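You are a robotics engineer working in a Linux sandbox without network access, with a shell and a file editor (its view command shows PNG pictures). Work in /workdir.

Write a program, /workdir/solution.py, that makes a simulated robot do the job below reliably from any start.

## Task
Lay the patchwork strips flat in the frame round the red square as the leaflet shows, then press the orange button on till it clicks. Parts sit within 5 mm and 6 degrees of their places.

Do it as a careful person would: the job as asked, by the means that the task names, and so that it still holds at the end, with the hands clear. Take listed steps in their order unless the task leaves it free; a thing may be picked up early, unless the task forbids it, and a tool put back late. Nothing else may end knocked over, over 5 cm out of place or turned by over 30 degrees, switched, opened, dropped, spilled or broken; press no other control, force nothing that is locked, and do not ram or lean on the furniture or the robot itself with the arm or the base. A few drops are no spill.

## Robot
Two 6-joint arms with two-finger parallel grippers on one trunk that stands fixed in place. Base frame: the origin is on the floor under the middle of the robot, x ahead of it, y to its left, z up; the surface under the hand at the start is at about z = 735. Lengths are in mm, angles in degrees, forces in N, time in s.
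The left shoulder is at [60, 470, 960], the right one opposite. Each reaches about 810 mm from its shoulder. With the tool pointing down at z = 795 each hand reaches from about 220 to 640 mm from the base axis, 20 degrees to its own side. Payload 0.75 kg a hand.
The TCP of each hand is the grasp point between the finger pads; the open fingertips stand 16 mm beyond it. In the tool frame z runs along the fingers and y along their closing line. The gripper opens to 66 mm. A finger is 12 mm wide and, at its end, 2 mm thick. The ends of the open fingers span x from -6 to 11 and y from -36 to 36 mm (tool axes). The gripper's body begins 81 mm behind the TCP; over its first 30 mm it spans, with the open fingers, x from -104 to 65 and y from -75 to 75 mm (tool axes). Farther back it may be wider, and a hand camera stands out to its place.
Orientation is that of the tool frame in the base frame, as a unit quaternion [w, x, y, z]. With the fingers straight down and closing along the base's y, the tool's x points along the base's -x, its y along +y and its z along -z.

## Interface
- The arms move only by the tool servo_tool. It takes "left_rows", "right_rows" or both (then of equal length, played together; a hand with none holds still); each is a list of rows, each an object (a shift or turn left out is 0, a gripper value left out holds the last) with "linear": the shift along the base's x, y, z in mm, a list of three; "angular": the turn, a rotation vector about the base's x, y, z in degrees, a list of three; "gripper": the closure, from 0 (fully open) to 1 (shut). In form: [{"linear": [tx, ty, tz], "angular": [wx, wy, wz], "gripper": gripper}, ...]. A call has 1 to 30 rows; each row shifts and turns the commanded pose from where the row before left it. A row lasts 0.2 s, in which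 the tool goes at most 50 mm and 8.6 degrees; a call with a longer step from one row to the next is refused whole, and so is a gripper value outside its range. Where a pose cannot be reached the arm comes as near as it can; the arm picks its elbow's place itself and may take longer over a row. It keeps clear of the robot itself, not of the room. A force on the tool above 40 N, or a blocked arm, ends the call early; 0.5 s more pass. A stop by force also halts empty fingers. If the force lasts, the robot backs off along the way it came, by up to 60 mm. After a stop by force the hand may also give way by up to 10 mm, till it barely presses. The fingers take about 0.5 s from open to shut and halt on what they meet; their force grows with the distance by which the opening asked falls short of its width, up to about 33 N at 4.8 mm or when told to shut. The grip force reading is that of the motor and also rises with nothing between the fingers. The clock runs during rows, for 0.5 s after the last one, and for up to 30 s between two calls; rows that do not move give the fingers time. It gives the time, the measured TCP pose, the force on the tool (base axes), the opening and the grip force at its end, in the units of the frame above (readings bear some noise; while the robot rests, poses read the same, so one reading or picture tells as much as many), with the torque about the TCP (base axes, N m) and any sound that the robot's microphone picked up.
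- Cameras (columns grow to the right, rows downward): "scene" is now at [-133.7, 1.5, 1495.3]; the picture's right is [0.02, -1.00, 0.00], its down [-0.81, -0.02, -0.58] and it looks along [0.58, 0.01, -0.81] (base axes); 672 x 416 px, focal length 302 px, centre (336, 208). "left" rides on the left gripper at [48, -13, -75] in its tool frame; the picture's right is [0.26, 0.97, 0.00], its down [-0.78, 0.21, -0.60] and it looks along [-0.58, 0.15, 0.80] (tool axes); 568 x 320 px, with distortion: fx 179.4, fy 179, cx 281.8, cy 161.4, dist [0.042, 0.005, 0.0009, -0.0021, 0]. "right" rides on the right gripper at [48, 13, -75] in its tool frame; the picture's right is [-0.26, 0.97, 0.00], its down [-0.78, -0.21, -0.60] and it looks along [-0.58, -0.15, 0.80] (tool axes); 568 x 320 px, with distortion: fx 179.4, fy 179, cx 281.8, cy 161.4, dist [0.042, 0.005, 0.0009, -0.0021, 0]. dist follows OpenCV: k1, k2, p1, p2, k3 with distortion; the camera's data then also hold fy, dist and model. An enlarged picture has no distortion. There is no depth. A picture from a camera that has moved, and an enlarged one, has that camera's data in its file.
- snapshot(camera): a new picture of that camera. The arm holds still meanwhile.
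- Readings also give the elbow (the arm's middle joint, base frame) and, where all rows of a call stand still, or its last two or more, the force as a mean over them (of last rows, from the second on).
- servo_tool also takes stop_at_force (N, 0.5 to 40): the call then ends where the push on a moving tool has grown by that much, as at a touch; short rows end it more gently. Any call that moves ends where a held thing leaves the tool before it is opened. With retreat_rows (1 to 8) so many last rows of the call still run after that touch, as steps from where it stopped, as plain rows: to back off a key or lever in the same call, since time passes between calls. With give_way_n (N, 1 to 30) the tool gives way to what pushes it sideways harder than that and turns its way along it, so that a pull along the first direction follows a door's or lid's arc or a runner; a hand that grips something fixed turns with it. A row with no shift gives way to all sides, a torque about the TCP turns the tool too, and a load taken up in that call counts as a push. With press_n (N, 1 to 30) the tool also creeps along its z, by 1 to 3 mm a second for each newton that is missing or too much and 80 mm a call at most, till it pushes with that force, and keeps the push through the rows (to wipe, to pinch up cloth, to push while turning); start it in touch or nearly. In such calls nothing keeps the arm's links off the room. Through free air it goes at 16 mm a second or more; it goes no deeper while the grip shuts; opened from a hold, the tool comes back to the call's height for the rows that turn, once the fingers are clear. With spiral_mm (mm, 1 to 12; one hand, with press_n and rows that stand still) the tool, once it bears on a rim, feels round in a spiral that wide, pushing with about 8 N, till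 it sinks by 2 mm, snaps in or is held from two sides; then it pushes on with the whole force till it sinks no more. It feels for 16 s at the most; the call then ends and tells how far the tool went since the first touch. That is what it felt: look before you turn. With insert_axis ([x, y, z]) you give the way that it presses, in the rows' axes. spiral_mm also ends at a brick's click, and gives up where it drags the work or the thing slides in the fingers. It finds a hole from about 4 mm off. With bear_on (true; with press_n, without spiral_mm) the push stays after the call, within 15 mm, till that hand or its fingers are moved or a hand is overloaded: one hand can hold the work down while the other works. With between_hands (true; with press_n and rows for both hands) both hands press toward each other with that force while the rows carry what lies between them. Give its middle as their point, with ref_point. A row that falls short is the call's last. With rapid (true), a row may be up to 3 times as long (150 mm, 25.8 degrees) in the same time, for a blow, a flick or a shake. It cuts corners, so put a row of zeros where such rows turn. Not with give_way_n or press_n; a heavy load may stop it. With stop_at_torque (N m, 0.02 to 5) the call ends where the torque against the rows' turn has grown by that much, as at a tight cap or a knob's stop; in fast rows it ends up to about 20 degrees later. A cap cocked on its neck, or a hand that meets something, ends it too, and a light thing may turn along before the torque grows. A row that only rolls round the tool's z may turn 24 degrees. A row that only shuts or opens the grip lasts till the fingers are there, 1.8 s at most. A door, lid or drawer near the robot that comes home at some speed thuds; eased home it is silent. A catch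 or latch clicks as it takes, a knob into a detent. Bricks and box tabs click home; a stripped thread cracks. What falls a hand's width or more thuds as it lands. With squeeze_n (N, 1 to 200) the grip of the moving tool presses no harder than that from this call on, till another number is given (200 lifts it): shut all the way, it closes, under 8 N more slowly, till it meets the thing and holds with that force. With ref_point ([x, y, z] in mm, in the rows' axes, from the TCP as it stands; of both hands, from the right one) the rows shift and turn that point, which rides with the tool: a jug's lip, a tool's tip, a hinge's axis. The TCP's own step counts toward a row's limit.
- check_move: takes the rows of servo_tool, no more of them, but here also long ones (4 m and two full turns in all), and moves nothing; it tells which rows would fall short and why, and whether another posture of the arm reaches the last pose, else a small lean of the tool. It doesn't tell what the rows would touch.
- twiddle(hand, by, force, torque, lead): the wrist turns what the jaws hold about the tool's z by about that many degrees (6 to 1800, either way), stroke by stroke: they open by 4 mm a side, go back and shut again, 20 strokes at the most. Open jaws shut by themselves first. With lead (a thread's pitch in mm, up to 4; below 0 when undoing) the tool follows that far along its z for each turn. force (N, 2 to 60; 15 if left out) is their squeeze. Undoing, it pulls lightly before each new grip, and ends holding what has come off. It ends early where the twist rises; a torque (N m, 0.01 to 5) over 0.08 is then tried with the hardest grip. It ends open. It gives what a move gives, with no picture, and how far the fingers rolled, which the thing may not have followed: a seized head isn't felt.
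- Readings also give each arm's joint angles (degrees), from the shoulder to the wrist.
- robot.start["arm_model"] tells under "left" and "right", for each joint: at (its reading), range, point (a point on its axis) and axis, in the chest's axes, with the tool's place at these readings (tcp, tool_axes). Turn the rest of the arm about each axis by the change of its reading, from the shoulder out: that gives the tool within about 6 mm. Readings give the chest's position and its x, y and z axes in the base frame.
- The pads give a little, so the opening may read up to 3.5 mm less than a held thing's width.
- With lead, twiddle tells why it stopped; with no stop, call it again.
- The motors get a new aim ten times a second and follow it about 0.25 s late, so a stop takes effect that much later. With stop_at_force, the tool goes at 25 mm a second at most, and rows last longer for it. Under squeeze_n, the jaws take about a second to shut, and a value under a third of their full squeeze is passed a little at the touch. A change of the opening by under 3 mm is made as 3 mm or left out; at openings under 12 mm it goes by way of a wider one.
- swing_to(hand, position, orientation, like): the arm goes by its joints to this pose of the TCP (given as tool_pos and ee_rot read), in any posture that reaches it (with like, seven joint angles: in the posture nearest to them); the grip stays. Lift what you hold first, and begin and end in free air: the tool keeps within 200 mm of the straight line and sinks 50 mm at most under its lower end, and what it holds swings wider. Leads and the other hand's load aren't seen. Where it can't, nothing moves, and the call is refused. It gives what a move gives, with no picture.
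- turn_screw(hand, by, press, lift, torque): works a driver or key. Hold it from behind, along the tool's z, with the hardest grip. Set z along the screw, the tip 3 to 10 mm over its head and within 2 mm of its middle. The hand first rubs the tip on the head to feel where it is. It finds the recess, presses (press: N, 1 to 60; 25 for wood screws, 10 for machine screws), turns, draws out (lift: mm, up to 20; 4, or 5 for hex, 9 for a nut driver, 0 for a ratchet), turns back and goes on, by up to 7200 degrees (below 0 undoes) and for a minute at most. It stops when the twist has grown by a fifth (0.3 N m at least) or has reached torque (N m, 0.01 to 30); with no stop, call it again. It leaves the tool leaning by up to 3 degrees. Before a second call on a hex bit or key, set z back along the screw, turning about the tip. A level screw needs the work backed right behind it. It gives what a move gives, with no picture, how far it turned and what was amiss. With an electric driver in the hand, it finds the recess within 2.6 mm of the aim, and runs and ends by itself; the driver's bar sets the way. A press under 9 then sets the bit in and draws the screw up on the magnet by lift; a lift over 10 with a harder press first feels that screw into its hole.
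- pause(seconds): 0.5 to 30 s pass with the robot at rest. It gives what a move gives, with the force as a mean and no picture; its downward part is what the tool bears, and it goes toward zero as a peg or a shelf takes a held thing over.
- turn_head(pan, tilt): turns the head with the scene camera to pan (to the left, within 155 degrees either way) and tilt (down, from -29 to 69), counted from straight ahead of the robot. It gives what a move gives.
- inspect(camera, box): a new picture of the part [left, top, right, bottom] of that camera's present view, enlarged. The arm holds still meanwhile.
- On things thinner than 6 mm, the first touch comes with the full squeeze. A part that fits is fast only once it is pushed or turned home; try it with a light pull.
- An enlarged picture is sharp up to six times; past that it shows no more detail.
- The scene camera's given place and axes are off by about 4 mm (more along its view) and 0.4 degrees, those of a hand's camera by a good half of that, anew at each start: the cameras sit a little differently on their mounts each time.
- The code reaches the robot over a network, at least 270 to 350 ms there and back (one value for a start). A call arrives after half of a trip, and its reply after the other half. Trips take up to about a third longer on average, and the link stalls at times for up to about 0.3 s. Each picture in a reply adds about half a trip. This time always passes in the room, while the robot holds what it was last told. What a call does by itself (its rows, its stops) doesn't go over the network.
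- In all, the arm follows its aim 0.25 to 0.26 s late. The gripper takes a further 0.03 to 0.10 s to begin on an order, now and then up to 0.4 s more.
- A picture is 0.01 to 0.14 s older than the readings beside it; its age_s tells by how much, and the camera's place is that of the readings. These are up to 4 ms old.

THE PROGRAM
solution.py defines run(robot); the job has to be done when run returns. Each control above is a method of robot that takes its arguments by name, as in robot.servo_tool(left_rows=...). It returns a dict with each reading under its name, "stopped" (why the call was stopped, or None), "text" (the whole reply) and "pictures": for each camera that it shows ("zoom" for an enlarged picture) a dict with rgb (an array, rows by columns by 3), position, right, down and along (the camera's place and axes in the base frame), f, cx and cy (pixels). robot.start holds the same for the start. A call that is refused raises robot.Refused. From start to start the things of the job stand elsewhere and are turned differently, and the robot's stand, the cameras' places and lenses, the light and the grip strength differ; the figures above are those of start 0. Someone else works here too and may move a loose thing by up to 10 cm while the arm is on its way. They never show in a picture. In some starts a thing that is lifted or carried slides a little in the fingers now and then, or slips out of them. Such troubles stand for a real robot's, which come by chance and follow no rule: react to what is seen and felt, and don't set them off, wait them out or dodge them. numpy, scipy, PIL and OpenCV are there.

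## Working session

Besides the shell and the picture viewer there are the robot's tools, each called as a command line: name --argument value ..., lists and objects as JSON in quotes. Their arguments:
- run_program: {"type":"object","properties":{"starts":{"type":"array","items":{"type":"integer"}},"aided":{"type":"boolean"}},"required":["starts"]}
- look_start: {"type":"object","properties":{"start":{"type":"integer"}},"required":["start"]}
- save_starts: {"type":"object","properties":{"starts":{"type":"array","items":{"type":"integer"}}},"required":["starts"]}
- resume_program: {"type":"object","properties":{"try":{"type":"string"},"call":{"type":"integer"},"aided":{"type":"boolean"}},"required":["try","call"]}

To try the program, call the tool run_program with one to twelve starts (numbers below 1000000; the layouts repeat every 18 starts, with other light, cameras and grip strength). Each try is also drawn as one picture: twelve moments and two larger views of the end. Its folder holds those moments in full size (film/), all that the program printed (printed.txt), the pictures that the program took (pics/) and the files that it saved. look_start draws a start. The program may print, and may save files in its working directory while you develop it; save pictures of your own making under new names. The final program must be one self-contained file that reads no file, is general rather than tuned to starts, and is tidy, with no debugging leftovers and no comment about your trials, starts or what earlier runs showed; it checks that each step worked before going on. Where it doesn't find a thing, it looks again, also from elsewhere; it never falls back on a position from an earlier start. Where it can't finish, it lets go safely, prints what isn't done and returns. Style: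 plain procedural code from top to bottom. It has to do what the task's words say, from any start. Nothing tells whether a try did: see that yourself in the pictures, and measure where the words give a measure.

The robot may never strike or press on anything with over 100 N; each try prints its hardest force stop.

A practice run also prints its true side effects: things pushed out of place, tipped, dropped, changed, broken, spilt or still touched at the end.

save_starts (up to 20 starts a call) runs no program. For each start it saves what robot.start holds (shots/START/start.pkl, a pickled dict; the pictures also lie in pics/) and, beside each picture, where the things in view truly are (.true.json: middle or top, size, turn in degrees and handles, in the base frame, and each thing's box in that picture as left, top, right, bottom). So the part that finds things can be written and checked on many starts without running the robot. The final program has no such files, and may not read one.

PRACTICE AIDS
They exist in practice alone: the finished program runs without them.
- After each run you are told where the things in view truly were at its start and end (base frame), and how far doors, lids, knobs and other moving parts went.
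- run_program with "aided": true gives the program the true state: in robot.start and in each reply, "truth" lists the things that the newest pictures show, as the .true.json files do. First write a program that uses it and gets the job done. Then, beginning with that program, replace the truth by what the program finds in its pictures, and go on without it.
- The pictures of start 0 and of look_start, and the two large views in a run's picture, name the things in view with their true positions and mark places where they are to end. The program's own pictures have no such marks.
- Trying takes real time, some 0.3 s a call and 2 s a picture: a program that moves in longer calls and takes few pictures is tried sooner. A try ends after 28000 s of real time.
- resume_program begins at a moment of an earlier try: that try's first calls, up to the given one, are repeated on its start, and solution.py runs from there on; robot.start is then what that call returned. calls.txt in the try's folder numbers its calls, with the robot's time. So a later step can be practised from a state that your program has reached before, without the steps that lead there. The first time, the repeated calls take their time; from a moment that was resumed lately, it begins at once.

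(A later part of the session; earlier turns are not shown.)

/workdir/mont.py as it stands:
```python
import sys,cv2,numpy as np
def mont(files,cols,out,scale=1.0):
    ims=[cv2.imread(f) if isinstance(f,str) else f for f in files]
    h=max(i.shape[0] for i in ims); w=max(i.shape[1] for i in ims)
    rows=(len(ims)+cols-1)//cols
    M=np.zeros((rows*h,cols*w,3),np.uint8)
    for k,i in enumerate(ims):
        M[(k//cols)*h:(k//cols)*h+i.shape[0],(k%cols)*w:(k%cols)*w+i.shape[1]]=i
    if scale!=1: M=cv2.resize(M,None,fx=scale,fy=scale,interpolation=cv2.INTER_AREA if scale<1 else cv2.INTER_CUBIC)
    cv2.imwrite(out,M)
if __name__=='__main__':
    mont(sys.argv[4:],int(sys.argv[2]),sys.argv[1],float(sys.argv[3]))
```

```bash
cd /workdir && cat src/g_hands*
```

```text
# ---------------------------------------------------------------- handling the pieces

CARRY_Z = MAT_Z + PIN_TOP + 15    # the underside of what is carried


def lowest_point(arm, tool):
    """The height of the fingers' ends, or of the underside of what they hold."""
    points = corners_of(arm["held"], arm["grip"]) if arm["held"] else finger_points(arm["opening"], [0])
    return apply(tool, points)[..., 2].min()


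def raised(arm, tool, least=0.0):
    """The tool pose lifted to where it can travel, and by least at any rate."""
    return shift(z=max(CARRY_Z - lowest_point(arm, tool), least)) @ tool


def lift_hand(arm, least):
    """Raises the hand to where it can travel, as far as the arm will go."""
    goal = shift(z=max(CARRY_Z - lowest_point(arm, true_pose(arm)), least)) @ arm["read"]
    for _ in range(3):
        follow(arm, line(arm["read"], goal, 9))
        if goal[2, 3] - arm["read"][2, 3] < 8:
            return


def holds_something(arm):
    return arm["held"] is not None and arm["opening"] > 8


def reach_for(job, piece, plan):
    """Brings the open fingers down round a piece, looking twice on the way whether it lies as planned."""
    arm, bodies = plan["arm"], job["bodies"]
    to_lay, planned, seemed_flat = plan["base"] is bodies["frame"], resting(piece), piece["sure"]
    travel(job, arm, raised(arm, planned @ plan["take"], 35), opening_for(piece) + 14)
    for doubt in (2.0, 0.7):
        fit = look_at_lying(job, arm, piece, doubt)
        turned = np.linalg.norm(twist_between(planned, resting(piece))[3:])
        easier = piece["laid"] or piece["sure"] and fit["support"] > 0.7 and not seemed_flat and piece["tries"] % 3
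        if turned > 15 or quarter_roll(bodies, piece) != plan["roll"] or easier or to_lay and not piece["sure"]:
            raise Setback(f"the {piece['name']} lies otherwise than it seemed")
        if doubt > 1:
            go_straight(arm, shift(z=19) @ resting(piece) @ plan["take"], within=3, opening=opening_for(piece))
    # Beside the mat's edge or other things the fingers may have to stop short.
    tools = np.array([shift(z=lift) @ resting(piece) @ plan["take"] for lift in np.arange(0, 2 if to_lay else 9, 0.5)])
    fingers = np.concatenate([finger_points(opening, [0, 0.1, 0.2]) for opening in (arm["opening"], WIDTH)])
    for obstacles in (located(bodies, but=piece), [bodies["mat"]]):
        room = clearance(points_at(tools, fingers.reshape(-1, 3)), obstacles).min(1)
        if room.max() > 0.7:
            break
    piece["stale"] = True
    go_straight(arm, tools[np.argmax(room > 0.7)], step=5, within=1.5 if to_lay or piece["turns"] > 2 else 2.5)


def take_up(job, piece, plan):
    arm, bodies = plan["arm"], job["bodies"]
    reach_for(job, piece, plan)
    set_fingers(arm, 0)
    narrow = arm["opening"] < THICK + 0.7
    if piece["turns"] == 2 and arm["opening"] > THICK - 3 and narrow != bool(plan["roll"]):
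        piece["felt on side"] = narrow
        set_fingers(arm, opening_for(piece))
        raise Setback(f"the {piece['name']} feels otherwise than it looked")
    piece.pop("felt on side", None)

    # The fingers centre the piece and square it up; only its place and pitch between them stay as they were.
    spin = turn(z=yaw_of(plan["take"] @ turn(z=90)) - 90)
    grip = inverse(true_pose(arm)) @ resting(piece) @ spin
    along = unit(grip[:3, 0] * [1, 0, 1])
    grip[:3] = np.c_[along, Y, np.cross(along, Y), grip[:3, 3] * [1, 0, 1]]
    arm.update(held=piece, grip=grip @ inverse(spin) @ turn(x=plan["roll"]))
    arm["refuge"] = piece["pose"] if plan["base"] is bodies["frame"] else plan["base"]["pose"] @ plan["end"]
    note("  shut", arm["opening"], "depth", corners_of(piece, piece["pose"])[:, 2].max() - apply(true_pose(arm), finger_points(20, [0]))[..., 2].min())  # dev
    piece.update(sure=False, laid=False)
    lift_hand(arm, 20)
    if not holds_something(arm):
        raise Setback(f"the {piece['name']} is not in the fingers")


def tool_for(arm, plan, offset):
    """The tool pose that brings the held piece to its end, shifted by offset."""
    return shift(*offset) @ plan["base"]["pose"] @ plan["end"] @ inverse(arm["grip"])


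def carry(job, plan, offset):
    arm = plan["arm"]
    travel(job, arm, raised(arm, tool_for(arm, plan, offset), 20))
    if not holds_something(arm):
        raise Setback(f"the {arm['held']['name']} slipped out")
    look_at_held(job, arm, 2.0)


def release(arm, gap=10.0):
    piece = arm["held"]
    piece["pose"] = true_pose(arm) @ arm["grip"]
    arm["held"] = None
    set_fingers(arm, arm["opening"] + gap)


def set_aside(job, piece, plan):
    """Sets the held piece down on a free spot; a strip that lay on its side is let go so that it falls flat."""
    arm = plan["arm"]
    carry(job, plan, 0 * Z)
    go_straight(arm, tool_for(arm, plan, 12 * Z), within=3)
    look_at_held(job, arm, 0.7)
    go_straight(arm, tool_for(arm, plan, (-2.5 if plan["roll"] else 0.5) * Z), step=4, free=False)
    dev_step(job, arm, piece, "down")  # dev
    release(arm)
    piece["rests"].append(piece["pose"][:3, 3])
    if plan["roll"]:
        back = -unit(true_pose(arm)[:3, 2] * [1, 1, 0])
        go_straight(arm, shift(*20 * back + 2 * Z) @ true_pose(arm), step=5, free=False)
        piece["pose"] = flat_pose(job["bodies"], piece, piece["pose"]) @ shift(y=6 * np.sign(plan["roll"]))


def height_left(arm, plan):
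    return (true_pose(arm) - tool_for(arm, plan, 0 * Z))[2, 3]


def lay_strip(job, piece, plan):
    """Lowers the held strip outside its place, slides it up against the others and lets it go."""
    arm, at_wall = plan["arm"], piece["ring"] == len(RINGS)
    gap = min((6 if at_wall else 11) + 1.5 * piece["tries"], 18)
    carry(job, plan, gap * place_of(job["bodies"], piece)[:3, 1])
    along, outward = place_of(job["bodies"], piece)[:3, :2].T
    # An end that is to lie against the frame's wall is kept a little away from it.
    ease = at_wall * inverse(piece["place"])[0, 3] / 6 * along
    go_straight(arm, tool_for(arm, plan, ease + gap * outward + (THICK + 4) * Z), within=2.5)
    look_at_held(job, arm, 0.7)
    fingers = apply(tool_for(arm, plan, 0 * Z), finger_points(WIDTH, [0]))[..., 2].min()
    height = np.clip(MAT_Z + FLOOR + THICK + 2 - fingers, WALL - FLOOR + 1 if at_wall else 6, 11)
    go_straight(arm, tool_for(arm, plan, ease + gap * outward + height * Z), step=4, within=1.7)
    dev_step(job, arm, piece, "low %.1f" % height)  # dev
    if height_left(arm, plan) > height + 3:
        raise Setback(f"the {piece['name']} has come down on something")
    go_straight(arm, tool_for(arm, plan, ease - 3.5 * outward + height * Z), step=2, free=False)
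    dev_step(job, arm, piece, "snug")  # dev
    stopped_at = twist_between(tool_for(arm, plan, 0 * Z), true_pose(arm))[:3] @ outward
    slack = np.clip(stopped_at, -1.5, 0.5) if at_wall else np.clip(stopped_at + 0.8, -0.7, 2)
    go_straight(arm, tool_for(arm, plan, ease + slack * outward + (height - 1) * Z), within=1.7, free=False)
    dev_step(job, arm, piece, "easy")  # dev
    release(arm, 6)
    dev_step(job, arm, piece, "free")  # dev
    piece["pose"] = place_of(job["bodies"], piece)


def find_pin(job, piece, plan):
    """Lowers the held square or button till the pin is in its hole; misses are followed by tries round about."""
    arm, is_square = plan["arm"], piece["ring"] == 0
    clear = PIN_TOP - piece["place"][2, 3] + piece["size"][2] / 2
    for attempt in range(8):
        spot = apply(turn(z=137 * attempt), 1.3 * np.sqrt(attempt) * X)
        go_straight(arm, tool_for(arm, plan, spot + (clear + 6) * Z), step=5, within=3)
        look_at_held(job, arm, 0.7)
        line_up(arm, tool_for(arm, plan, spot + (clear - 2) * Z))
        dev_step(job, arm, piece, "over")  # dev
        bear_down(arm, 13)
        dev_step(job, arm, piece, "on")  # dev
        if is_square:
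            go_straight(arm, shift(z=-10) @ true_pose(arm), step=2, free=False)
        if arm["clicks"] or height_left(arm, plan) < clear - (7 if is_square else 3):
            return
        go_straight(arm, shift(z=7) @ true_pose(arm), step=3, free=False)
    raise Setback(f"the {piece['name']} does not go onto the pin")


def press_till_click(arm, button):
    for force in (14, 19, 24, 29):
        if not arm["clicks"]:
            bear_down(arm, force)
            note("PRESS", force, arm["clicks"], arm["read"][:3, 3])  # dev
    button["clicked"] = arm["clicks"] > 0


def fit_on_pin(job, piece, plan):
    arm = plan["arm"]
    carry(job, plan, 0 * Z)
    arm["clicks"] = 0
    find_pin(job, piece, plan)
    if piece["ring"] == 0:
        go_straight(arm, shift(z=-height_left(arm, plan)) @ true_pose(arm), step=2, free=False)
    else:
        press_till_click(arm, piece)
    dev_step(job, arm, piece, "home")  # dev
    release(arm)
    piece["pose"] = place_of(job["bodies"], piece)


def withdraw(job, arm):
    """Puts down what the hand still holds, and takes the arm out of the scene camera's way."""
    if holds_something(arm) and "refuge" in arm:
        back = arm.pop("refuge") @ inverse(arm["grip"])
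        lift_hand(arm, 5)
        travel(job, arm, raised(arm, back, 20))
        go_straight(arm, shift(z=2) @ back, step=5, free=False)
    elif holds_something(arm):
        below = leaning_pose(job["bodies"], arm["held"], true_pose(arm) @ arm["grip"])
        fall = (below - true_pose(arm) @ arm["grip"])[2, 3] + 3
        follow(arm, line(arm["read"], shift(z=fall) @ arm["read"], 4), free=False)
    elif arm["held"]:
        arm["held"]["pose"], arm["held"] = None, None
    if arm["held"]:
        release(arm)
    if np.linalg.norm(twist_between(arm["read"], parking_pose(arm))[:3]) > 50:
        lift_hand(arm, 15)
        travel(job, arm, parking_pose(arm))


def look_after(job, arm, piece):
    """Lifts the hand off a piece, and looks how it and its neighbours in the frame have come to lie."""
    bodies = job["bodies"]
    piece.update(sure=False, laid=False)
    lift_hand(arm, 15)
    set_fingers(arm, 55)
    fit = look_at_lying(job, arm, piece, 0.7)
    piece["stale"] = fit["support"] < 0.6
    for other in pieces(bodies)[::-1]:
        if other is not piece and in_frame(bodies, piece) and near_place(bodies, other):
            follow_laid(bodies, fit["views"], other)
    note("AFTER", piece["name"], piece["laid"], misfit(bodies, piece) if in_frame(bodies, piece) else piece["sure"], fit["support"])  # dev


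def move_piece(job, piece, frame_pose, keep_clear):
    plan = plan_move(job, piece, frame_pose, keep_clear)
    take_up(job, piece, plan)
    if plan["base"] is job["bodies"]["mat"]:
        set_aside(job, piece, plan)
    elif piece["turns"] == 2:
        lay_strip(job, piece, plan)
    else:
        fit_on_pin(job, piece, plan)
    look_after(job, plan["arm"], piece)


def stances_at_edge(opening, depth):
    """Tool poses with the fingers' ends so deep against an edge that runs along y, to push it along x."""
    stances = []
    for yaw in range(0, 360, 180 if opening else 45):
        for lean in range(-36, 43, 6):
            pose = turn(z=yaw) @ turn(y=-lean) @ DOWN
            fingers = apply(pose, finger_points(opening, np.linspace(0, 0.4, 15))).reshape(-1, 3)
            lowest = fingers[:, 2].min()
            front = fingers[fingers[:, 2] < lowest + max(depth - 1.5, 0.3), 0].max()
            stances.append(shift(-front, 0, -depth - lowest) @ pose)
    return np.array(stances)


def stand_by(job, edge, opening, depth, first, last):
    """Brings the handier arm's fingers to an edge in the frame's axes, for a stroke between two offsets from it.

    Returns the arm and its pose at the end of the stroke.
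    """
    bodies, frame = job["bodies"], job["bodies"]["frame"]
    strokes = edge @ np.array([shift(*first), shift(*last)]) @ stances_at_edge(opening, depth)[:, None]
    leans = np.degrees(np.arccos(-strokes[:, 0, 2, 2].clip(-1, 1)))
    costs = np.array([pose_cost(arm, frame["pose"] @ strokes[:, 0], opening, located(bodies))
                      + pose_cost(arm, frame["pose"] @ strokes[:, 1], opening, [bodies["mat"], bodies["leaflet"]])
                      for arm in job["arms"]]) + (leans / 25) ** 2
    if np.isinf(costs.min()):
        raise Setback("out of reach")
    a, k = np.unravel_index(costs.argmin(), costs.shape)
    arm, (start, end) = job["arms"][a], strokes[k]
    note("STAND", arm["name"], as_numbers(frame["pose"] @ end), costs.min())  # dev
    travel(job, arm, raised(arm, frame["pose"] @ start, 20), opening)
    locate_hand(job, arm, 2.0)
    go_straight(arm, shift(z=14) @ frame["pose"] @ start, within=2.5)
    locate_hand(job, arm, 0.7)
    go_straight(arm, frame["pose"] @ start, step=5, within=1.7)
    return arm, frame["pose"] @ end


def slide_frame(job, distance):
    """Draws the frame nearer, or pushes it away, by its near wall with two spread fingers."""
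    frame = job["bodies"]["frame"]
    edge, depth = (shift(-OUTER, 0, WALL), 9) if distance > 0 else (shift(-INNER, 0, WALL) @ turn(z=180), 6.5)
    note("SLIDE", distance)  # dev
    arm, end = stand_by(job, edge, WIDEST, depth, -5 * X, abs(distance) * X)
    error = error_near(arm, arm["read"])
    # The drag holds the fingers back, and on a pull it would lift them over the wall; their aim allows for that.
    against = shift(9, 0, 0) if distance > 0 else shift(-10, 0, -6)
    follow(arm, [against @ pose for pose in line(arm["read"], moved(end, -error), 5)], free=False)
    note("      slid", twist_between(moved(end, -error), arm["read"]), arm["force"])  # dev
    arm["sightings"].append((arm["read"], error))
    go_straight(arm, shift(*-4 * np.sign(distance) * frame["pose"][:3, 0] + 2 * Z) @ true_pose(arm), step=2)
    move_frame(job, frame["pose"] @ shift(distance))


def push_home(job, piece):
    """Pushes a strip that sticks out of its place by its side or its end, or presses down what stands proud."""
    bodies, (length, width, thick) = job["bodies"], piece["size"]
    out = misfit(bodies, piece)
    tipped = (inverse(place_of(bodies, piece)) @ piece["pose"])[0, 2]
    side = np.argmax(np.r_[out[:3], np.minimum(out[3], 2.5)])
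    if side == piece.get("pushed") == 3:
        # What pressing has not brought down hangs on the frame's wall, by its raised end or by its side.
        side = 0 if abs(tipped) * length < 3 else 1 if tipped < 0 else 2
    piece["pushed"] = side
    note("PUSH", piece["name"], side, out)  # dev
    if side == 3:
        edge = piece["place"] @ shift(np.clip(-15 * tipped, -0.3, 0.3) * length, 0, thick / 2)
        arm, end = stand_by(job, edge, 0, 0, (out[3] + 5) * Z, -7 * Z)
    else:
        edge = piece["place"] @ turn(z=(-90, 180, 0)[side]) @ shift(-(length if side else width) / 2, 0, thick / 2)
        opening = 0 if side else min(length - 20, WIDEST)
        depth = 9 if piece["ring"] < 3 else 5 if piece["sure"] else 3.5
        arm, end = stand_by(job, edge, opening, depth, -(max(out[side], 1) + 6) * X, (0.7 if side else 3.5) * X)
    start = true_pose(arm)
    dev_step(job, arm, piece, "ready")  # dev
    go_straight(arm, end, step=2, free=False)
    dev_step(job, arm, piece, "pushed")  # dev
    go_straight(arm, start, step=4, free=False)
    piece["pose"] = place_of(bodies, piece)
    look_after(job, arm, piece)


def press_home(job, button):
    """Presses with shut fingers on the button that sits on the pin but has not clicked."""
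    arm, end = stand_by(job, button["place"] @ shift(z=button["size"][2] / 2), 0, 0, 11 * Z, 2 * Z)
    line_up(arm, end)
    arm["clicks"] = 0
    press_till_click(arm, button)
    look_after(job, arm, button)
```

```bash
cd /workdir && cat src/h_task*
```

```text
# ---------------------------------------------------------------- the job

MOST_TRIES = 16        # for any one piece, and for the frame
FARTHEST = "yellow 160 mm strip"


def in_place(bodies, piece):
    pinned = piece["turns"] > 2 and bodies["orange button"]["clicked"]
    return pinned or piece["laid"] and near_place(bodies, piece) and misfit(bodies, piece).max() < 5


def try_once_more(body):
    body["tries"] += 1
    return body["tries"] <= MOST_TRIES


def next_step(job):
    """Does what the table, as last seen, calls for; false when the job is done or cannot be done."""
    bodies, frame, button = job["bodies"], job["bodies"]["frame"], job["bodies"]["orange button"]
    todo = [piece for piece in pieces(bodies) if not in_place(bodies, piece)]
    begun = any(near_place(bodies, piece) for piece in pieces(bodies))
    goal = frame_goal(bodies)
    draw = (inverse(goal) @ frame["pose"])[0, 3]
    if draw < (40 if begun else 20) or in_place(bodies, bodies[FARTHEST]) or frame["tries"] >= MOST_TRIES / 2:
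        goal, draw = frame["pose"], 0
    space = lane(frame["pose"], goal)
    in_way = [piece for piece in todo[0 if draw else 1:] if piece["pose"] is not None and not near_place(bodies, piece)
              and clearance(corners_of(piece, piece["pose"]), [space]).min() < (6 if draw else -8)]
    askew = [piece for piece in todo if near_place(bodies, piece) and piece["turns"] == 2]
    back = (inverse(frame["pose"]) @ job.get("frame's place", frame["pose"]))[0, 3]
    body = (in_way or [frame] * bool(draw) or askew[::-1] or todo or [frame if button["clicked"] else button])[0]
    if not try_once_more(body):
        return False
    if in_way:
        move_piece(job, body, goal, [space])
    elif draw:
        job.setdefault("frame's place", frame["pose"])
        slide_frame(job, -draw)
    elif askew and (body["sure"] or body["ring"] == len(RINGS)) and body["tries"] % 6:
        push_home(job, body)
    elif todo and body["pose"] is None:
        body["tries"] += 3
        search_from_above(job, body)
    elif todo:
        move_piece(job, body, goal, [])
    elif not button["clicked"]:
        press_home(job, button)
    elif back > 15:
        slide_frame(job, back)
    else:
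        return False
    return True


def run(robot):
    arms = [make_arm(robot, "left", 1), make_arm(robot, "right", -1)]
    job = {"robot": robot, "bodies": make_bodies(), "arms": arms}
    bodies = job["bodies"]
    DEV["job"] = job  # dev
    busy, setbacks = True, 0
    while busy and setbacks < 15:
        try:
            if bodies["leaflet"]["pose"] is None:
                for arm in arms:
                    follow(arm, line(arm["read"], parking_pose(arm), 40))
                first_look(job)
            for arm in arms:
                withdraw(job, arm)
            look_round(job)
            for arm in arms:
                if not arm["sightings"]:
                    calibrate(job, arm)
                    withdraw(job, arm)
            busy, setbacks = next_step(job), 0
        except (Setback, robot.Refused) as setback:
            print("Looking again:", setback)
            note("SETBACK", setback)  # dev
            setbacks += 1

    left = [piece["name"] for piece in pieces(bodies) if not in_place(bodies, piece)]
    if left:
        print("Not done. Not in place:", ", ".join(left))
    elif not bodies["orange button"]["clicked"]:
        print("Not done: the button has not clicked.")
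    else:
        print("Done: the strips lie in the frame and the button has clicked on.")
```

```bash
cd /workdir && cat show.sh rng.sh devhead.py devtail.py build.py; ls runs/025_start7 | head -30; ls runs/025_start7 | wc -l
```

```text
#!/bin/bash
# key lines of a run
grep -E "${2:-PLAN|SETBACK|AFTER|PUSH|PRESS|SHORT|SLIDE|weak|STOPPED}" $1/notes.txt | cut -c1-${3:-190}
#!/bin/bash
awk -v a=$2 -v b=$3 '$1>=a && $1<=b' $1/notes.txt | grep -v "ROUND\| frame \[" | tr -s ' ' | cut -c1-${4:-170}


# ---- dev helpers
def dev_truth(body):
    for t in BOT.truth or []:
        w=t['name'].split()[0]
        if (body['name']=='frame' and w=='patchwork') or ('size' in body and w==body['colour'] and (w in('red','orange') or abs(max(t['size'])-body['size'][0])<3)): return t
DEV={'off':np.zeros(3)}
def dev_err(body,pose):
    t=dev_truth(body)
    if t is None: return ''
    per=360/body.get('turns',4)
    return 'ERR %s yaw %.1f tilt %.0f/%s'%(pose[:3,3]-t['centre']-DEV['off'],(yaw_of(pose)-t['yaw']+per/2)%per-per/2,np.degrees(np.arccos(min(1,pose[2,2]))),t['tilt'])
def dev_draw(view,bodies,k=1.5):
    im=cv2.resize((255*(view['rgb']/255)**.7).astype(np.uint8),None,fx=k,fy=k,interpolation=cv2.INTER_CUBIC)
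    eye=view['pose'][:3,3]
    for b in bodies:
        if b['name']=='leaflet': continue
        m,h,n,_=outline(eye,b)
        ok=~hidden(eye,m,[o for o in bodies if o is not b]+[c for c in view['covers'] if c['name']!=b['name']],2.5)
        A=(project(view,m-h*.4)+.5)*k-.5; B=(project(view,m+h*.4)+.5)*k-.5
        for a,c in zip(A[ok],B[ok]):
            if abs(a).max()<4000 and abs(c).max()<4000: cv2.line(im,tuple((a*16).astype(int)),tuple((c*16).astype(int)),(255,0,255) if b.get('mark') else (0,255,255),1,cv2.LINE_AA,4)
    return im[:,:,::-1]
def dev_look(job,arm,piece,tool,near,far,fits,best,n):
    T=best['trusts']; f=lambda l:'%.2f/%d'%(support(l),sum(map(len,l)))
    note('    look',twist_between(tool,best['tool']),'marks',f(T[:n-1]),'fing',f(T[n-1:n]),*(['piece',f(T[-2:-1]),f(T[-1:]),'g',best['guess'],[round(float(x['support']),2) for x in fits],twist_between(piece['pose'] if not arm['held'] else best['tool']@arm['grip'],best['pose']),dev_err(piece,best['pose'])] if piece else []))
    ch=best['tool']@inverse(tool); B=located(job['bodies'],but=piece)+([dict(piece,pose=best['pose'],mark=1)] if piece else [])+[fingertips(arm,best['tool'])]
    cv=lambda v:[dict(c,pose=ch@c['pose']) for c in v['covers']]
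    cv2.imwrite('look%04d.jpg'%BOT.n,np.hstack([dev_draw(dict(near,pose=ch@near['pose'],covers=cv(near)),B,1.3),dev_draw(dict(far,covers=cv(far)),B,1)[:416]]) if far['rgb'].shape[0]>=416 else np.hstack([dev_draw(dict(near,pose=ch@near['pose'],covers=cv(near)),B,1.3)[:far['rgb'].shape[0]],dev_draw(dict(far,covers=cv(far)),B,1)]))
def dev_round(job,close):
    B=job['bodies']; t=dev_truth(B['frame']); out=[]
    if t: DEV['off']=np.r_[B['frame']['pose'][:2,3]-t['centre'][:2],0]
    for p in pieces(B):
        if near_place(B,p):
            d=(inverse(B['frame']['pose'])@p['pose'])[:3,3]-p['place'][:3,3]; per=360/p['turns']
            y=(yaw_of(p['pose'])-yaw_of(place_of(B,p))+per/2)%per-per/2; q=dev_truth(p)
            out.append('%s%d(%.1f %.1f %.1fd%s)'%(p['colour'][:2],p['size'][0],d[0],d[1],y,'' if p['sure'] else ' UP'))
            if q and t:
                e=apply(turn(z=-yaw_of(B['frame']['pose'])),np.array(q['centre'])-[*t['centre'][:2],MAT_Z])-p['place'][:3,3]
                if np.abs(e-d).max()>1.4: out[-1]+='!%s'%e
    note('ROUND frame',B['frame']['pose'][:2,3],yaw_of(B['frame']['pose']),' '.join(out))
    cv2.imwrite('round%04d.jpg'%BOT.n,dev_draw(close,located(B)))

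def dev_step(job,arm,piece,label):
    B=job['bodies']; P=place_of(B,piece); keep=BOT.truth; BOT.truth=BOT.last.get('truth'); q,t=dev_truth(piece),dev_truth(B['frame']); BOT.truth=keep
    out=[]
    if arm['held']: out+=['think',(inverse(P)@true_pose(arm)@arm['grip'])[:3,3]]
    if q and t:
        per=360/piece['turns']; F=shift(*t['centre'][:2],MAT_Z)@turn(z=yaw_of(B['frame']['pose']))
        out+=['true',apply(inverse(F@piece['place']),q['centre']),'yaw %.1f tilt %s'%((q['yaw']-yaw_of(P)+per/2)%per-per/2,q['tilt'])]
    note('   >',label,*out,'F',arm['force'])
def dev_case(job,arm,piece,doubt,near,far,guesses):
    q=dev_truth(piece) if piece else None
    c=dict(n=BOT.n,doubt=doubt,piece=piece and piece['name'],poses={k:(b['pose'],b['sure']) for k,b in job['bodies'].items()},tool=true_pose(arm),opening=arm['opening'],held=bool(arm['held']),
      near={k:v for k,v in near.items() if k!='rgb'},far={k:v for k,v in far.items() if k!='rgb'},guesses=guesses() if piece else None,truth=q,off=DEV['off'],grip=arm.get('grip'))
    _pickle.dump(c,open('cases.pkl','ab'))


# ---- dev only
import pickle as _pickle, time as _time
LOG=[]; _run=run; _OUT=open('notes.txt','w'); _T0=_time.time()
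np.set_printoptions(precision=1,suppress=True,linewidth=200)
class _Proxy:
    def __init__(s,r): s._r=r; s.start=r.start; s.Refused=r.Refused; s.n=0; s.truth=r.start.get('truth'); s.last=r.start
    def __getattr__(s,name):
        def call(**kw):
            out=getattr(s._r,name)(**kw); s.n+=1
            if out.get('pictures') and 'truth' in out: s.truth=out['truth']
            if 'left_tool_pos' in out: s.last=out
            LOG.append(dict(n=s.n,name=name,kw=kw,out={k:v for k,v in out.items() if k!='pictures'}))
            if out.get('stopped'): note('STOPPED',out['stopped'])
            return out
        return call
def note(*a):
    print(BOT.n,*[round(float(x),2) if isinstance(x,(float,np.floating)) else x for x in a],file=_OUT,flush=True)
def run(robot):
    global BOT
    BOT=_Proxy(robot); open('source.py','w').write(open('solution.py').read())
    try: _run(BOT)
    finally:
        _pickle.dump(LOG,open('log.pkl','wb')); print('calls',BOT.n,'real',round(_time.time()-_T0),'cpu',round(_time.process_time()))
import sys,glob,re
files=sorted(glob.glob('src/[a-z]_*.py'))
s='\n'.join(open(f).read() for f in files)
if 'final' in sys.argv: s=''.join(l for l in s.splitlines(True) if not l.rstrip().endswith('# dev'))
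else:
    for a in sys.argv[1:]: s+='\n'+open(a).read()
    s+=open('devhead.py').read()+open('devtail.py').read()
open('solution.py','w').write(s); compile(s,'solution.py','exec'); print(len(s.splitlines()),'lines')
calls.txt
cases.pkl
film
film.png
log.pkl
look0017.jpg
look0019.jpg
look0029.jpg
look0031.jpg
look0036.jpg
look0039.jpg
look0045.jpg
look0048.jpg
look0054.jpg
look0062.jpg
look0066.jpg
look0072.jpg
look0075.jpg
look0081.jpg
look0089.jpg
look0092.jpg
look0098.jpg
look0101.jpg
look0107.jpg
look0115.jpg
look0117.jpg
look0120.jpg
look0122.jpg
look0128.jpg
look0132.jpg
217
```

```bash
cd /workdir && ./show.sh runs/025_start7 "PLAN|AFTER|SETBACK|PUSH|SLIDE|weak" 170
```

```text
33 PLAN red square right mat cost 3.6 direct inf grip [ -0. -90.   7.] slant 0 roll 0 [ 446.4 -186.7]
54 AFTER red square False True 0.85
59 PLAN yellow 40 mm strip right mat cost 3.91 direct inf grip [ -4.6 180.    7. ] slant 0 roll 0 [ 432.9 -278.7]
81 AFTER yellow 40 mm strip False True 0.9
86 PLAN pink 120 mm strip left mat cost 3.75 direct inf grip [ -4.6 180.    7. ] slant 0 roll 0 [349.1 208.2]
107 AFTER pink 120 mm strip False True 0.81
112 PLAN orange button right mat cost 4.08 direct inf grip [4.6 0.  7. ] slant 0 roll 0 [ 390.1 -340.1]
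138 AFTER orange button False True 0.94
143 SLIDE -100.39
157 PLAN red square right frame cost -0.12 direct -0.12 grip [4.6 0.  7. ] slant 0 roll 0 [409.1  -5. ]
185 AFTER red square True [-0.1  0.   0.2  0. ] 0.85
190 PLAN yellow 40 mm strip right frame cost 0.02 direct 0.02 grip [ 6.1  0.  14. ] slant 0 roll 0 [438.9  -5.2]
217 AFTER yellow 40 mm strip True [ 0.2  0.5 -0.5  0. ] 0.89
222 PLAN pink 60 mm strip right frame cost -0.03 direct -0.03 grip [4.6 0.  7. ] slant 0 roll 0 [418.9 -35.3]
245 AFTER pink 60 mm strip True [ 0.5  0.3 -0.2 -0. ] 0.93
250 PLAN teal 60 mm strip left frame cost 0.04 direct 0.04 grip [ -6.1 180.   14. ] slant 0 roll 0 [378.9 -15.3]
277 AFTER teal 60 mm strip False [ 3.6  2.3 -2.2 -0. ] 0.91
282 PUSH teal 60 mm strip 0 [ 4.4  2.2 -2.1 -0. ]
296 AFTER teal 60 mm strip False [ 0.1  4.  -3.8  0. ] 0.79
301 PUSH teal 60 mm strip 1 [ 0.2  4.7 -4.6  0. ]
317 AFTER teal 60 mm strip True [-0.2  1.4 -1.3  0. ] 0.83
322 PLAN blue 80 mm strip left frame cost 0.09 direct 0.09 grip [ -6.1 180.   14. ] slant 0 roll 0 [411.1  24.8]
351 AFTER blue 80 mm strip True [ 2.1  0.2 -0.1  0. ] 0.95
356 PLAN cream 80 mm strip right mat cost 3.55 direct inf grip [ -4.6 180.    7. ] slant 0 roll 0 [ 456.4 -394.6]
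382 AFTER cream 80 mm strip False True 0.72
387 PLAN cream 80 mm strip right frame cost 0.14 direct 0.14 grip [ -7.5 180.   21. ] slant 0 roll 0 [461.2  -5. ]
414 AFTER cream 80 mm strip True [-1.1  0.8 -0.8  0. ] 0.88
419 PLAN yellow 100 mm strip left frame cost 1.74 direct 1.74 grip [-44.8 180.   28. ] slant 0 roll 0 [421.3 -55.1]
451 AFTER yellow 100 mm strip False [-1.4 -0.4  0.8  0.2] 0.89
456 PLAN yellow 100 mm strip right mat cost 19.68 direct inf grip [43.5  0.  21. ] slant 24 roll 90 [ 442.1 -371. ]
461 SETBACK the yellow 100 mm strip lies otherwise than it seemed
466   weak yellow 100 mm strip 0.38 True
466 PLAN green 100 mm strip right frame cost 0.0 direct 0.0 grip [3. 0. 0.] slant 0 roll 0 [361.2 -15. ]
490 AFTER green 100 mm strip True [-0.1 -0.1  0.2  0. ] 0.88
495 PLAN purple 120 mm strip right frame cost 0.57 direct 0.57 grip [-20.8 180.   28. ] slant 0 roll 0 [411.1  45.1]
520 AFTER purple 120 mm strip True [-0.1 -0.1  0.2  0. ] 0.93
525 PLAN pink 120 mm strip left frame cost 0.31 direct 0.31 grip [-19.5 180.   21. ] slant 0 roll 0 [481.2  -4.8]
549 AFTER pink 120 mm strip True [-0.1 -1.6  1.7  0. ] 0.85
554 PLAN white 140 mm strip right frame cost -0.03 direct -0.03 grip [4.6 0.  7. ] slant 0 roll 0 [421.3 -74.9]
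579 AFTER white 140 mm strip True [ 3.4  0.7 -0.6  0. ] 0.91
584 PLAN blue 140 mm strip left mat cost 5.89 direct inf grip [40.6  0.   7. ] slant -16 roll 0 [607.3 346.7]
589 SETBACK the blue 140 mm strip lies otherwise than it seemed
594 PLAN blue 140 mm strip left mat cost 13.37 direct inf grip [ 33. 180.   0.] slant -16 roll 90 [602.4 351.1]
614 SETBACK the table does not look as it did
623 PLAN blue 140 mm strip left mat cost 3.47 direct inf grip [4.6 0.  7. ] slant 0 roll 0 [543.5 408.8]
628 SETBACK the blue 140 mm strip lies otherwise than it seemed
633 PLAN blue 140 mm strip left mat cost 8.7 direct inf grip [3. 0. 0.] slant 0 roll 90 [527.9 407.2]
660 AFTER blue 140 mm strip False True 0.88
665 PLAN blue 140 mm strip left frame cost 0.1 direct 0.1 grip [ 6.1  0.  14. ] slant 0 roll 0 [341.2 -14.9]
689 AFTER blue 140 mm strip True [-0.2  1.5 -1.4 -0. ] 0.88
694 PLAN teal 160 mm strip left frame cost -0.03 direct -0.03 grip [4.6 0.  7. ] slant 0 roll 0 [411.   65.3]
720 AFTER teal 160 mm strip True [ 2.7 -0.7  0.7  0. ] 0.9
725 PLAN yellow 160 mm strip right frame cost 0.5 direct 0.5 grip [20.8  0.  28. ] slant 0 roll 0 [501.2  -4.5]
750 AFTER yellow 160 mm strip True [-0.4  1.  -1.  -0. ] 0.69
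755 PLAN cream 180 mm strip left mat cost 5.08 direct inf grip [ 6.1  0.  14. ] slant 0 roll 0 [386.2  15.2]
778 AFTER cream 180 mm strip False [ -28.5  -44.4 -113.5   27.4] 0.82
783 PLAN cream 180 mm strip right mat cost 3.7 direct inf grip [ -6.1 180.   14. ] slant 0 roll 0 [ 451.9 -175.2]
809 AFTER cream 180 mm strip False True 0.81
814 PLAN cream 180 mm strip right frame cost 0.03 direct 0.03 grip [3. 0. 0.] slant 0 roll 0 [421.5 -94.8]
840 AFTER cream 180 mm strip False [ 2.2  0.3 -0.3  9.5] 0.83
845 PUSH cream 180 mm strip 3 [ 1.9  0.3 -0.2  9.5]
858 AFTER cream 180 mm strip True [-0.2  0.4 -0.3 -0. ] 0.92
863 PLAN purple 180 mm strip right frame cost 0.13 direct 0.13 grip [ -6.1 180.   14. ] slant 0 roll 0 [321.3 -14.9]
887 AFTER purple 180 mm strip True [ 1.   2.  -1.9  0. ] 0.83
892 PLAN green 200 mm strip left frame cost -0.03 direct -0.03 grip [4.6 0.  7. ] slant 0 roll 0 [410.9  85.3]
916 AFTER green 200 mm strip True [ 0.3 -0.5  0.5  0. ] 0.95
921 PLAN orange button right frame cost -0.11 direct -0.11 grip [4.6 0.  7. ] slant 0 roll 0 [411.2  -4.8]
949 AFTER orange button True [ 0.9  0.  -0.   0. ] 0.93
954 SLIDE 99.34
```

```bash
cd /workdir && ./rng.sh runs/025_start7 419 470 260; grep -E "^(456|466|495) ROUND" runs/025_start7/notes.txt | cut -c1-400; ls runs/025_start7/*04[2-6]*.jpg
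```

```text
419 PLAN yellow 100 mm strip left frame cost 1.74 direct 1.74 grip [-44.8 180. 28. ] slant 0 roll 0 [421.3 -55.1]
419 travel 11 0.0
422 look [-1.6 -0.6 0.4 -1.6 1. 0.3] marks 0.74/58 fing 0.67/30 piece 0.70/25 0.72/37 g 1 [0.79, 0.72, 0.77] [ 0.2 -0.1 -0.1 -1.3 1.4 -0. ] ERR [-4.9 -1.2 -0.1] yaw 1.1 tilt 2/0
423 miss [ 0.4 0.7 1.6 -0.1 0. -0.2] -0.2
425 look [-0.2 0.2 -0.2 -0.2 0.2 0.1] marks 0.66/39 fing 0.64/30 piece 0.76/20 0.86/34 g 2 [0.8, 0.73, 0.82] [ -1.4 -1.2 1.7 -61.4 65.5 0.1] ERR [-6.2 -2.4 1.7] yaw 1.2 tilt 90/0
427 look [ 0.2 0.1 -0.2 -0.1 0.1 0. ] marks 0.63/40 fing 0.66/30 piece 0.74/21 0.76/35 g 2 [0.81, 0.78, 0.75, 0.81] [ 1.2 1.2 -1.6 60.1 -64.3 -0.2] ERR [-5. -1.2 0. ] yaw 1.0 tilt 2/0
428 miss [ 1. -1.8 1.2 -0.4 -0.6 -0.1] 0.1
429 miss [-1. 0.4 0.6 0.1 -0.2 -0.2] 0.3
430 shut 18.4 depth 6.63
431 travel 18 0.13
434 look [ 1.8 -0.5 0.1 1.6 0.9 0.3] marks 0.84/120 fing 0.00/0 piece 0.60/15 0.00/0 g 1 [0.45, 0.6] [ 2.5 0.5 -3.9 0.1 5.9 0.4] ERR [ 1.4 0.6 -4.8] yaw 2.0 tilt 9/5
435 miss [ 0.6 0.2 -2. -0.2 0. -0.2] -1.4
437 look [ 0.3 0.8 0.1 0.2 -0.4 0.4] marks 0.82/128 fing 0.00/0 piece 0.57/15 0.00/0 g 0 [0.57, 0.6] [ 0.2 0.2 -0.2 0.1 0.2 0.1] ERR [ 2.6 0.7 -4.3] yaw 1.3 tilt 0/6
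438 miss [ 0.4 1.9 -2.5 0.5 0.1 0.3] -1.2
439 miss [ 0.3 0.5 -0.1 0.1 0.1 0. ] -1.1
439 > low 9.0 think [-0.2 11.9 8.8] true [ 3.2 12. 13. ] yaw -1.2 tilt 6 F [ 0.6 0.2 -1.1]
440 miss [-0.4 -2.1 3.9 -0.7 -0.1 0. ] -0.7
440 > snug think [ 0.4 -1.3 12.9] true [ 3.2 -2. 17. ] yaw -1.2 tilt 6 F [ 2.1 -3.1 -0.7]
441 miss [-0.7 0.8 3. -0.2 0.1 -0.3] -0.6
442 miss [-0.5 0.1 2.2 -0.3 -0.1 -0.3] -1.7
443 miss [-0.7 0.3 2.1 -0.3 0.1 -0.2] -0.8
444 miss [-1.2 0.1 2.2 -0.1 0.2 -0.3] -0.1
444 > easy think [ 1.3 -0.5 10. ] true [ 4.2 -1. 14. ] yaw -1.2 tilt 6 F [-3.1 10.9 -0.1]
445 > free true [2.2 4. 4. ] yaw 0.8 tilt 51 F [-3. 8.2 1.1]
449 look [ 0.1 -0.3 -0. 0.1 -0.1 -0.1] marks 0.67/152 fing 0.00/0 piece 0.84/23 0.00/0 g 1 [0.59, 0.84, 0.51, 0.63, 0.55, 0.45] [ 0.5 1.2 -2.3 -84.4 -1.2 1.4] ERR [ 2.9 5.4 -6.3] yaw 0.7 tilt 84/51
451 look [-0. -0.1 -0. 0. 0. 0. ] marks 0.69/152 fing 0.00/0 piece 0.89/19 0.00/0 g 0 [0.89, 0.9, 0.54, 0.61] [ 0.1 0.4 -0.6 1.8 0.4 -0.3] ERR [ 3. 5.8 -6.9] yaw 0.4 tilt 83/51
451 AFTER yellow 100 mm strip False [-1.4 -0.4 0.8 0.2] 0.89
452 travel 25 0.0
456 PLAN yellow 100 mm strip right mat cost 19.68 direct inf grip [43.5 0. 21. ] slant 24 roll 90 [ 442.1 -371. ]
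456 travel 26 0.0
459 look [-2.6 2.5 -3.1 -0.2 1.4 1.3] marks 0.76/166 fing 0.00/0 piece 0.81/13 0.00/0 g 0 [0.81, 0.81, 0.61, 0.7] [-0.9 0.1 0.1 -0.3 -0.4 -0.9] ERR [ 1.7 5.8 -6.8] yaw -0.6 tilt 83/51
461 look [-0.2 -0.2 -0.1 0. -0. -0. ] marks 0.77/167 fing 0.00/0 piece 0.62/20 0.00/0 g 2 [0.78, 0.79, 0.62, 0.62] [ 0. 1.2 2.7 83. 0.7 0.1] ERR [ 1.8 6.9 -4.1] yaw -0.3 tilt 0/51
461 SETBACK the yellow 100 mm strip lies otherwise than it seemed
462 travel 26 0.0
466 weak yellow 100 mm strip 0.38 True
466 PLAN green 100 mm strip right frame cost 0.0 direct 0.0 grip [3. 0. 0.] slant 0 roll 0 [361.2 -15. ]
466 travel 15 0.0
469 look [1.6 0.2 0.8 0.1 0. 0.4] marks 0.86/29 fing 0.81/25 piece 0.89/26 0.79/31 g 1 [0.87, 0.84, 0.56] [ 0.2 0. -0.1 0.5 0.1 0.2] ERR [ 4.2 0.2 -0.1] yaw 0.3 tilt 1/0
470 miss [ 0.4 -1.2 -1.9 -0.3 0.2 0. ] -1.2
456 ROUND frame [411.1  -4.9] 0.12 re40(-0.7 0.6 -1.6d) ye40(-0.2 -0.0 4.1d) pi60(-2.7 0.1 -1.6d) te60(-2.0 2.2 -1.8d) bl80(-1.4 1.7 -0.2d)![0.1 2.  0. ] cr80(-0.5 -0.9 -0.8d)
466 ROUND frame [411.1  -4.9] 0.12 re40(-0.8 0.7 -2.2d) ye40(-0.1 -0.1 3.4d) pi60(-2.8 0.2 -2.7d) te60(-2.0 2.2 -2.0d) bl80(-1.4 1.8 -0.2d)![0.1 2.  0. ] cr80(-0.5 -0.9 -1.2d) ye100(-0.0 -0.9 1.3d)![-2.1 -4.   4. ]
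495 ROUND frame [411.2  -4.9] 0.12 re40(-0.2 0.0 -1.8d) ye40(0.1 0.0 2.5d) pi60(-0.3 -0.1 -1.7d) te60(0.1 2.3 -0.7d) bl80(-0.2 1.6 -0.4d)![2.1 2.  0. ] cr80(0.2 -0.5 -1.0d) ye100(-0.5 -0.5 1.0d)![ 0.9 -3.   4. ] gr100(0.5 -0.0 -0.1d)
runs/025_start7/look0045.jpg
runs/025_start7/look0422.jpg
runs/025_start7/look0425.jpg
runs/025_start7/look0427.jpg
runs/025_start7/look0434.jpg
runs/025_start7/look0437.jpg
runs/025_start7/look0449.jpg
runs/025_start7/look0451.jpg
runs/025_start7/look0459.jpg
runs/025_start7/look0461.jpg
runs/025_start7/look0469.jpg
runs/025_start7/round0456.jpg
runs/025_start7/round0466.jpg
```

```bash
cd /workdir && R=runs/025_start7; python3 mont.py m.jpg 1 1 $R/look0437.jpg $R/look0451.jpg $R/look0461.jpg; ls $R/round* | tail -3; ls $R/pics | tail -5
```

```text
runs/025_start7/round0921.jpg
runs/025_start7/round0954.jpg
runs/025_start7/round0968.jpg
990_zoom.png
997_right.json
997_right.png
998_zoom.json
998_zoom.png
```

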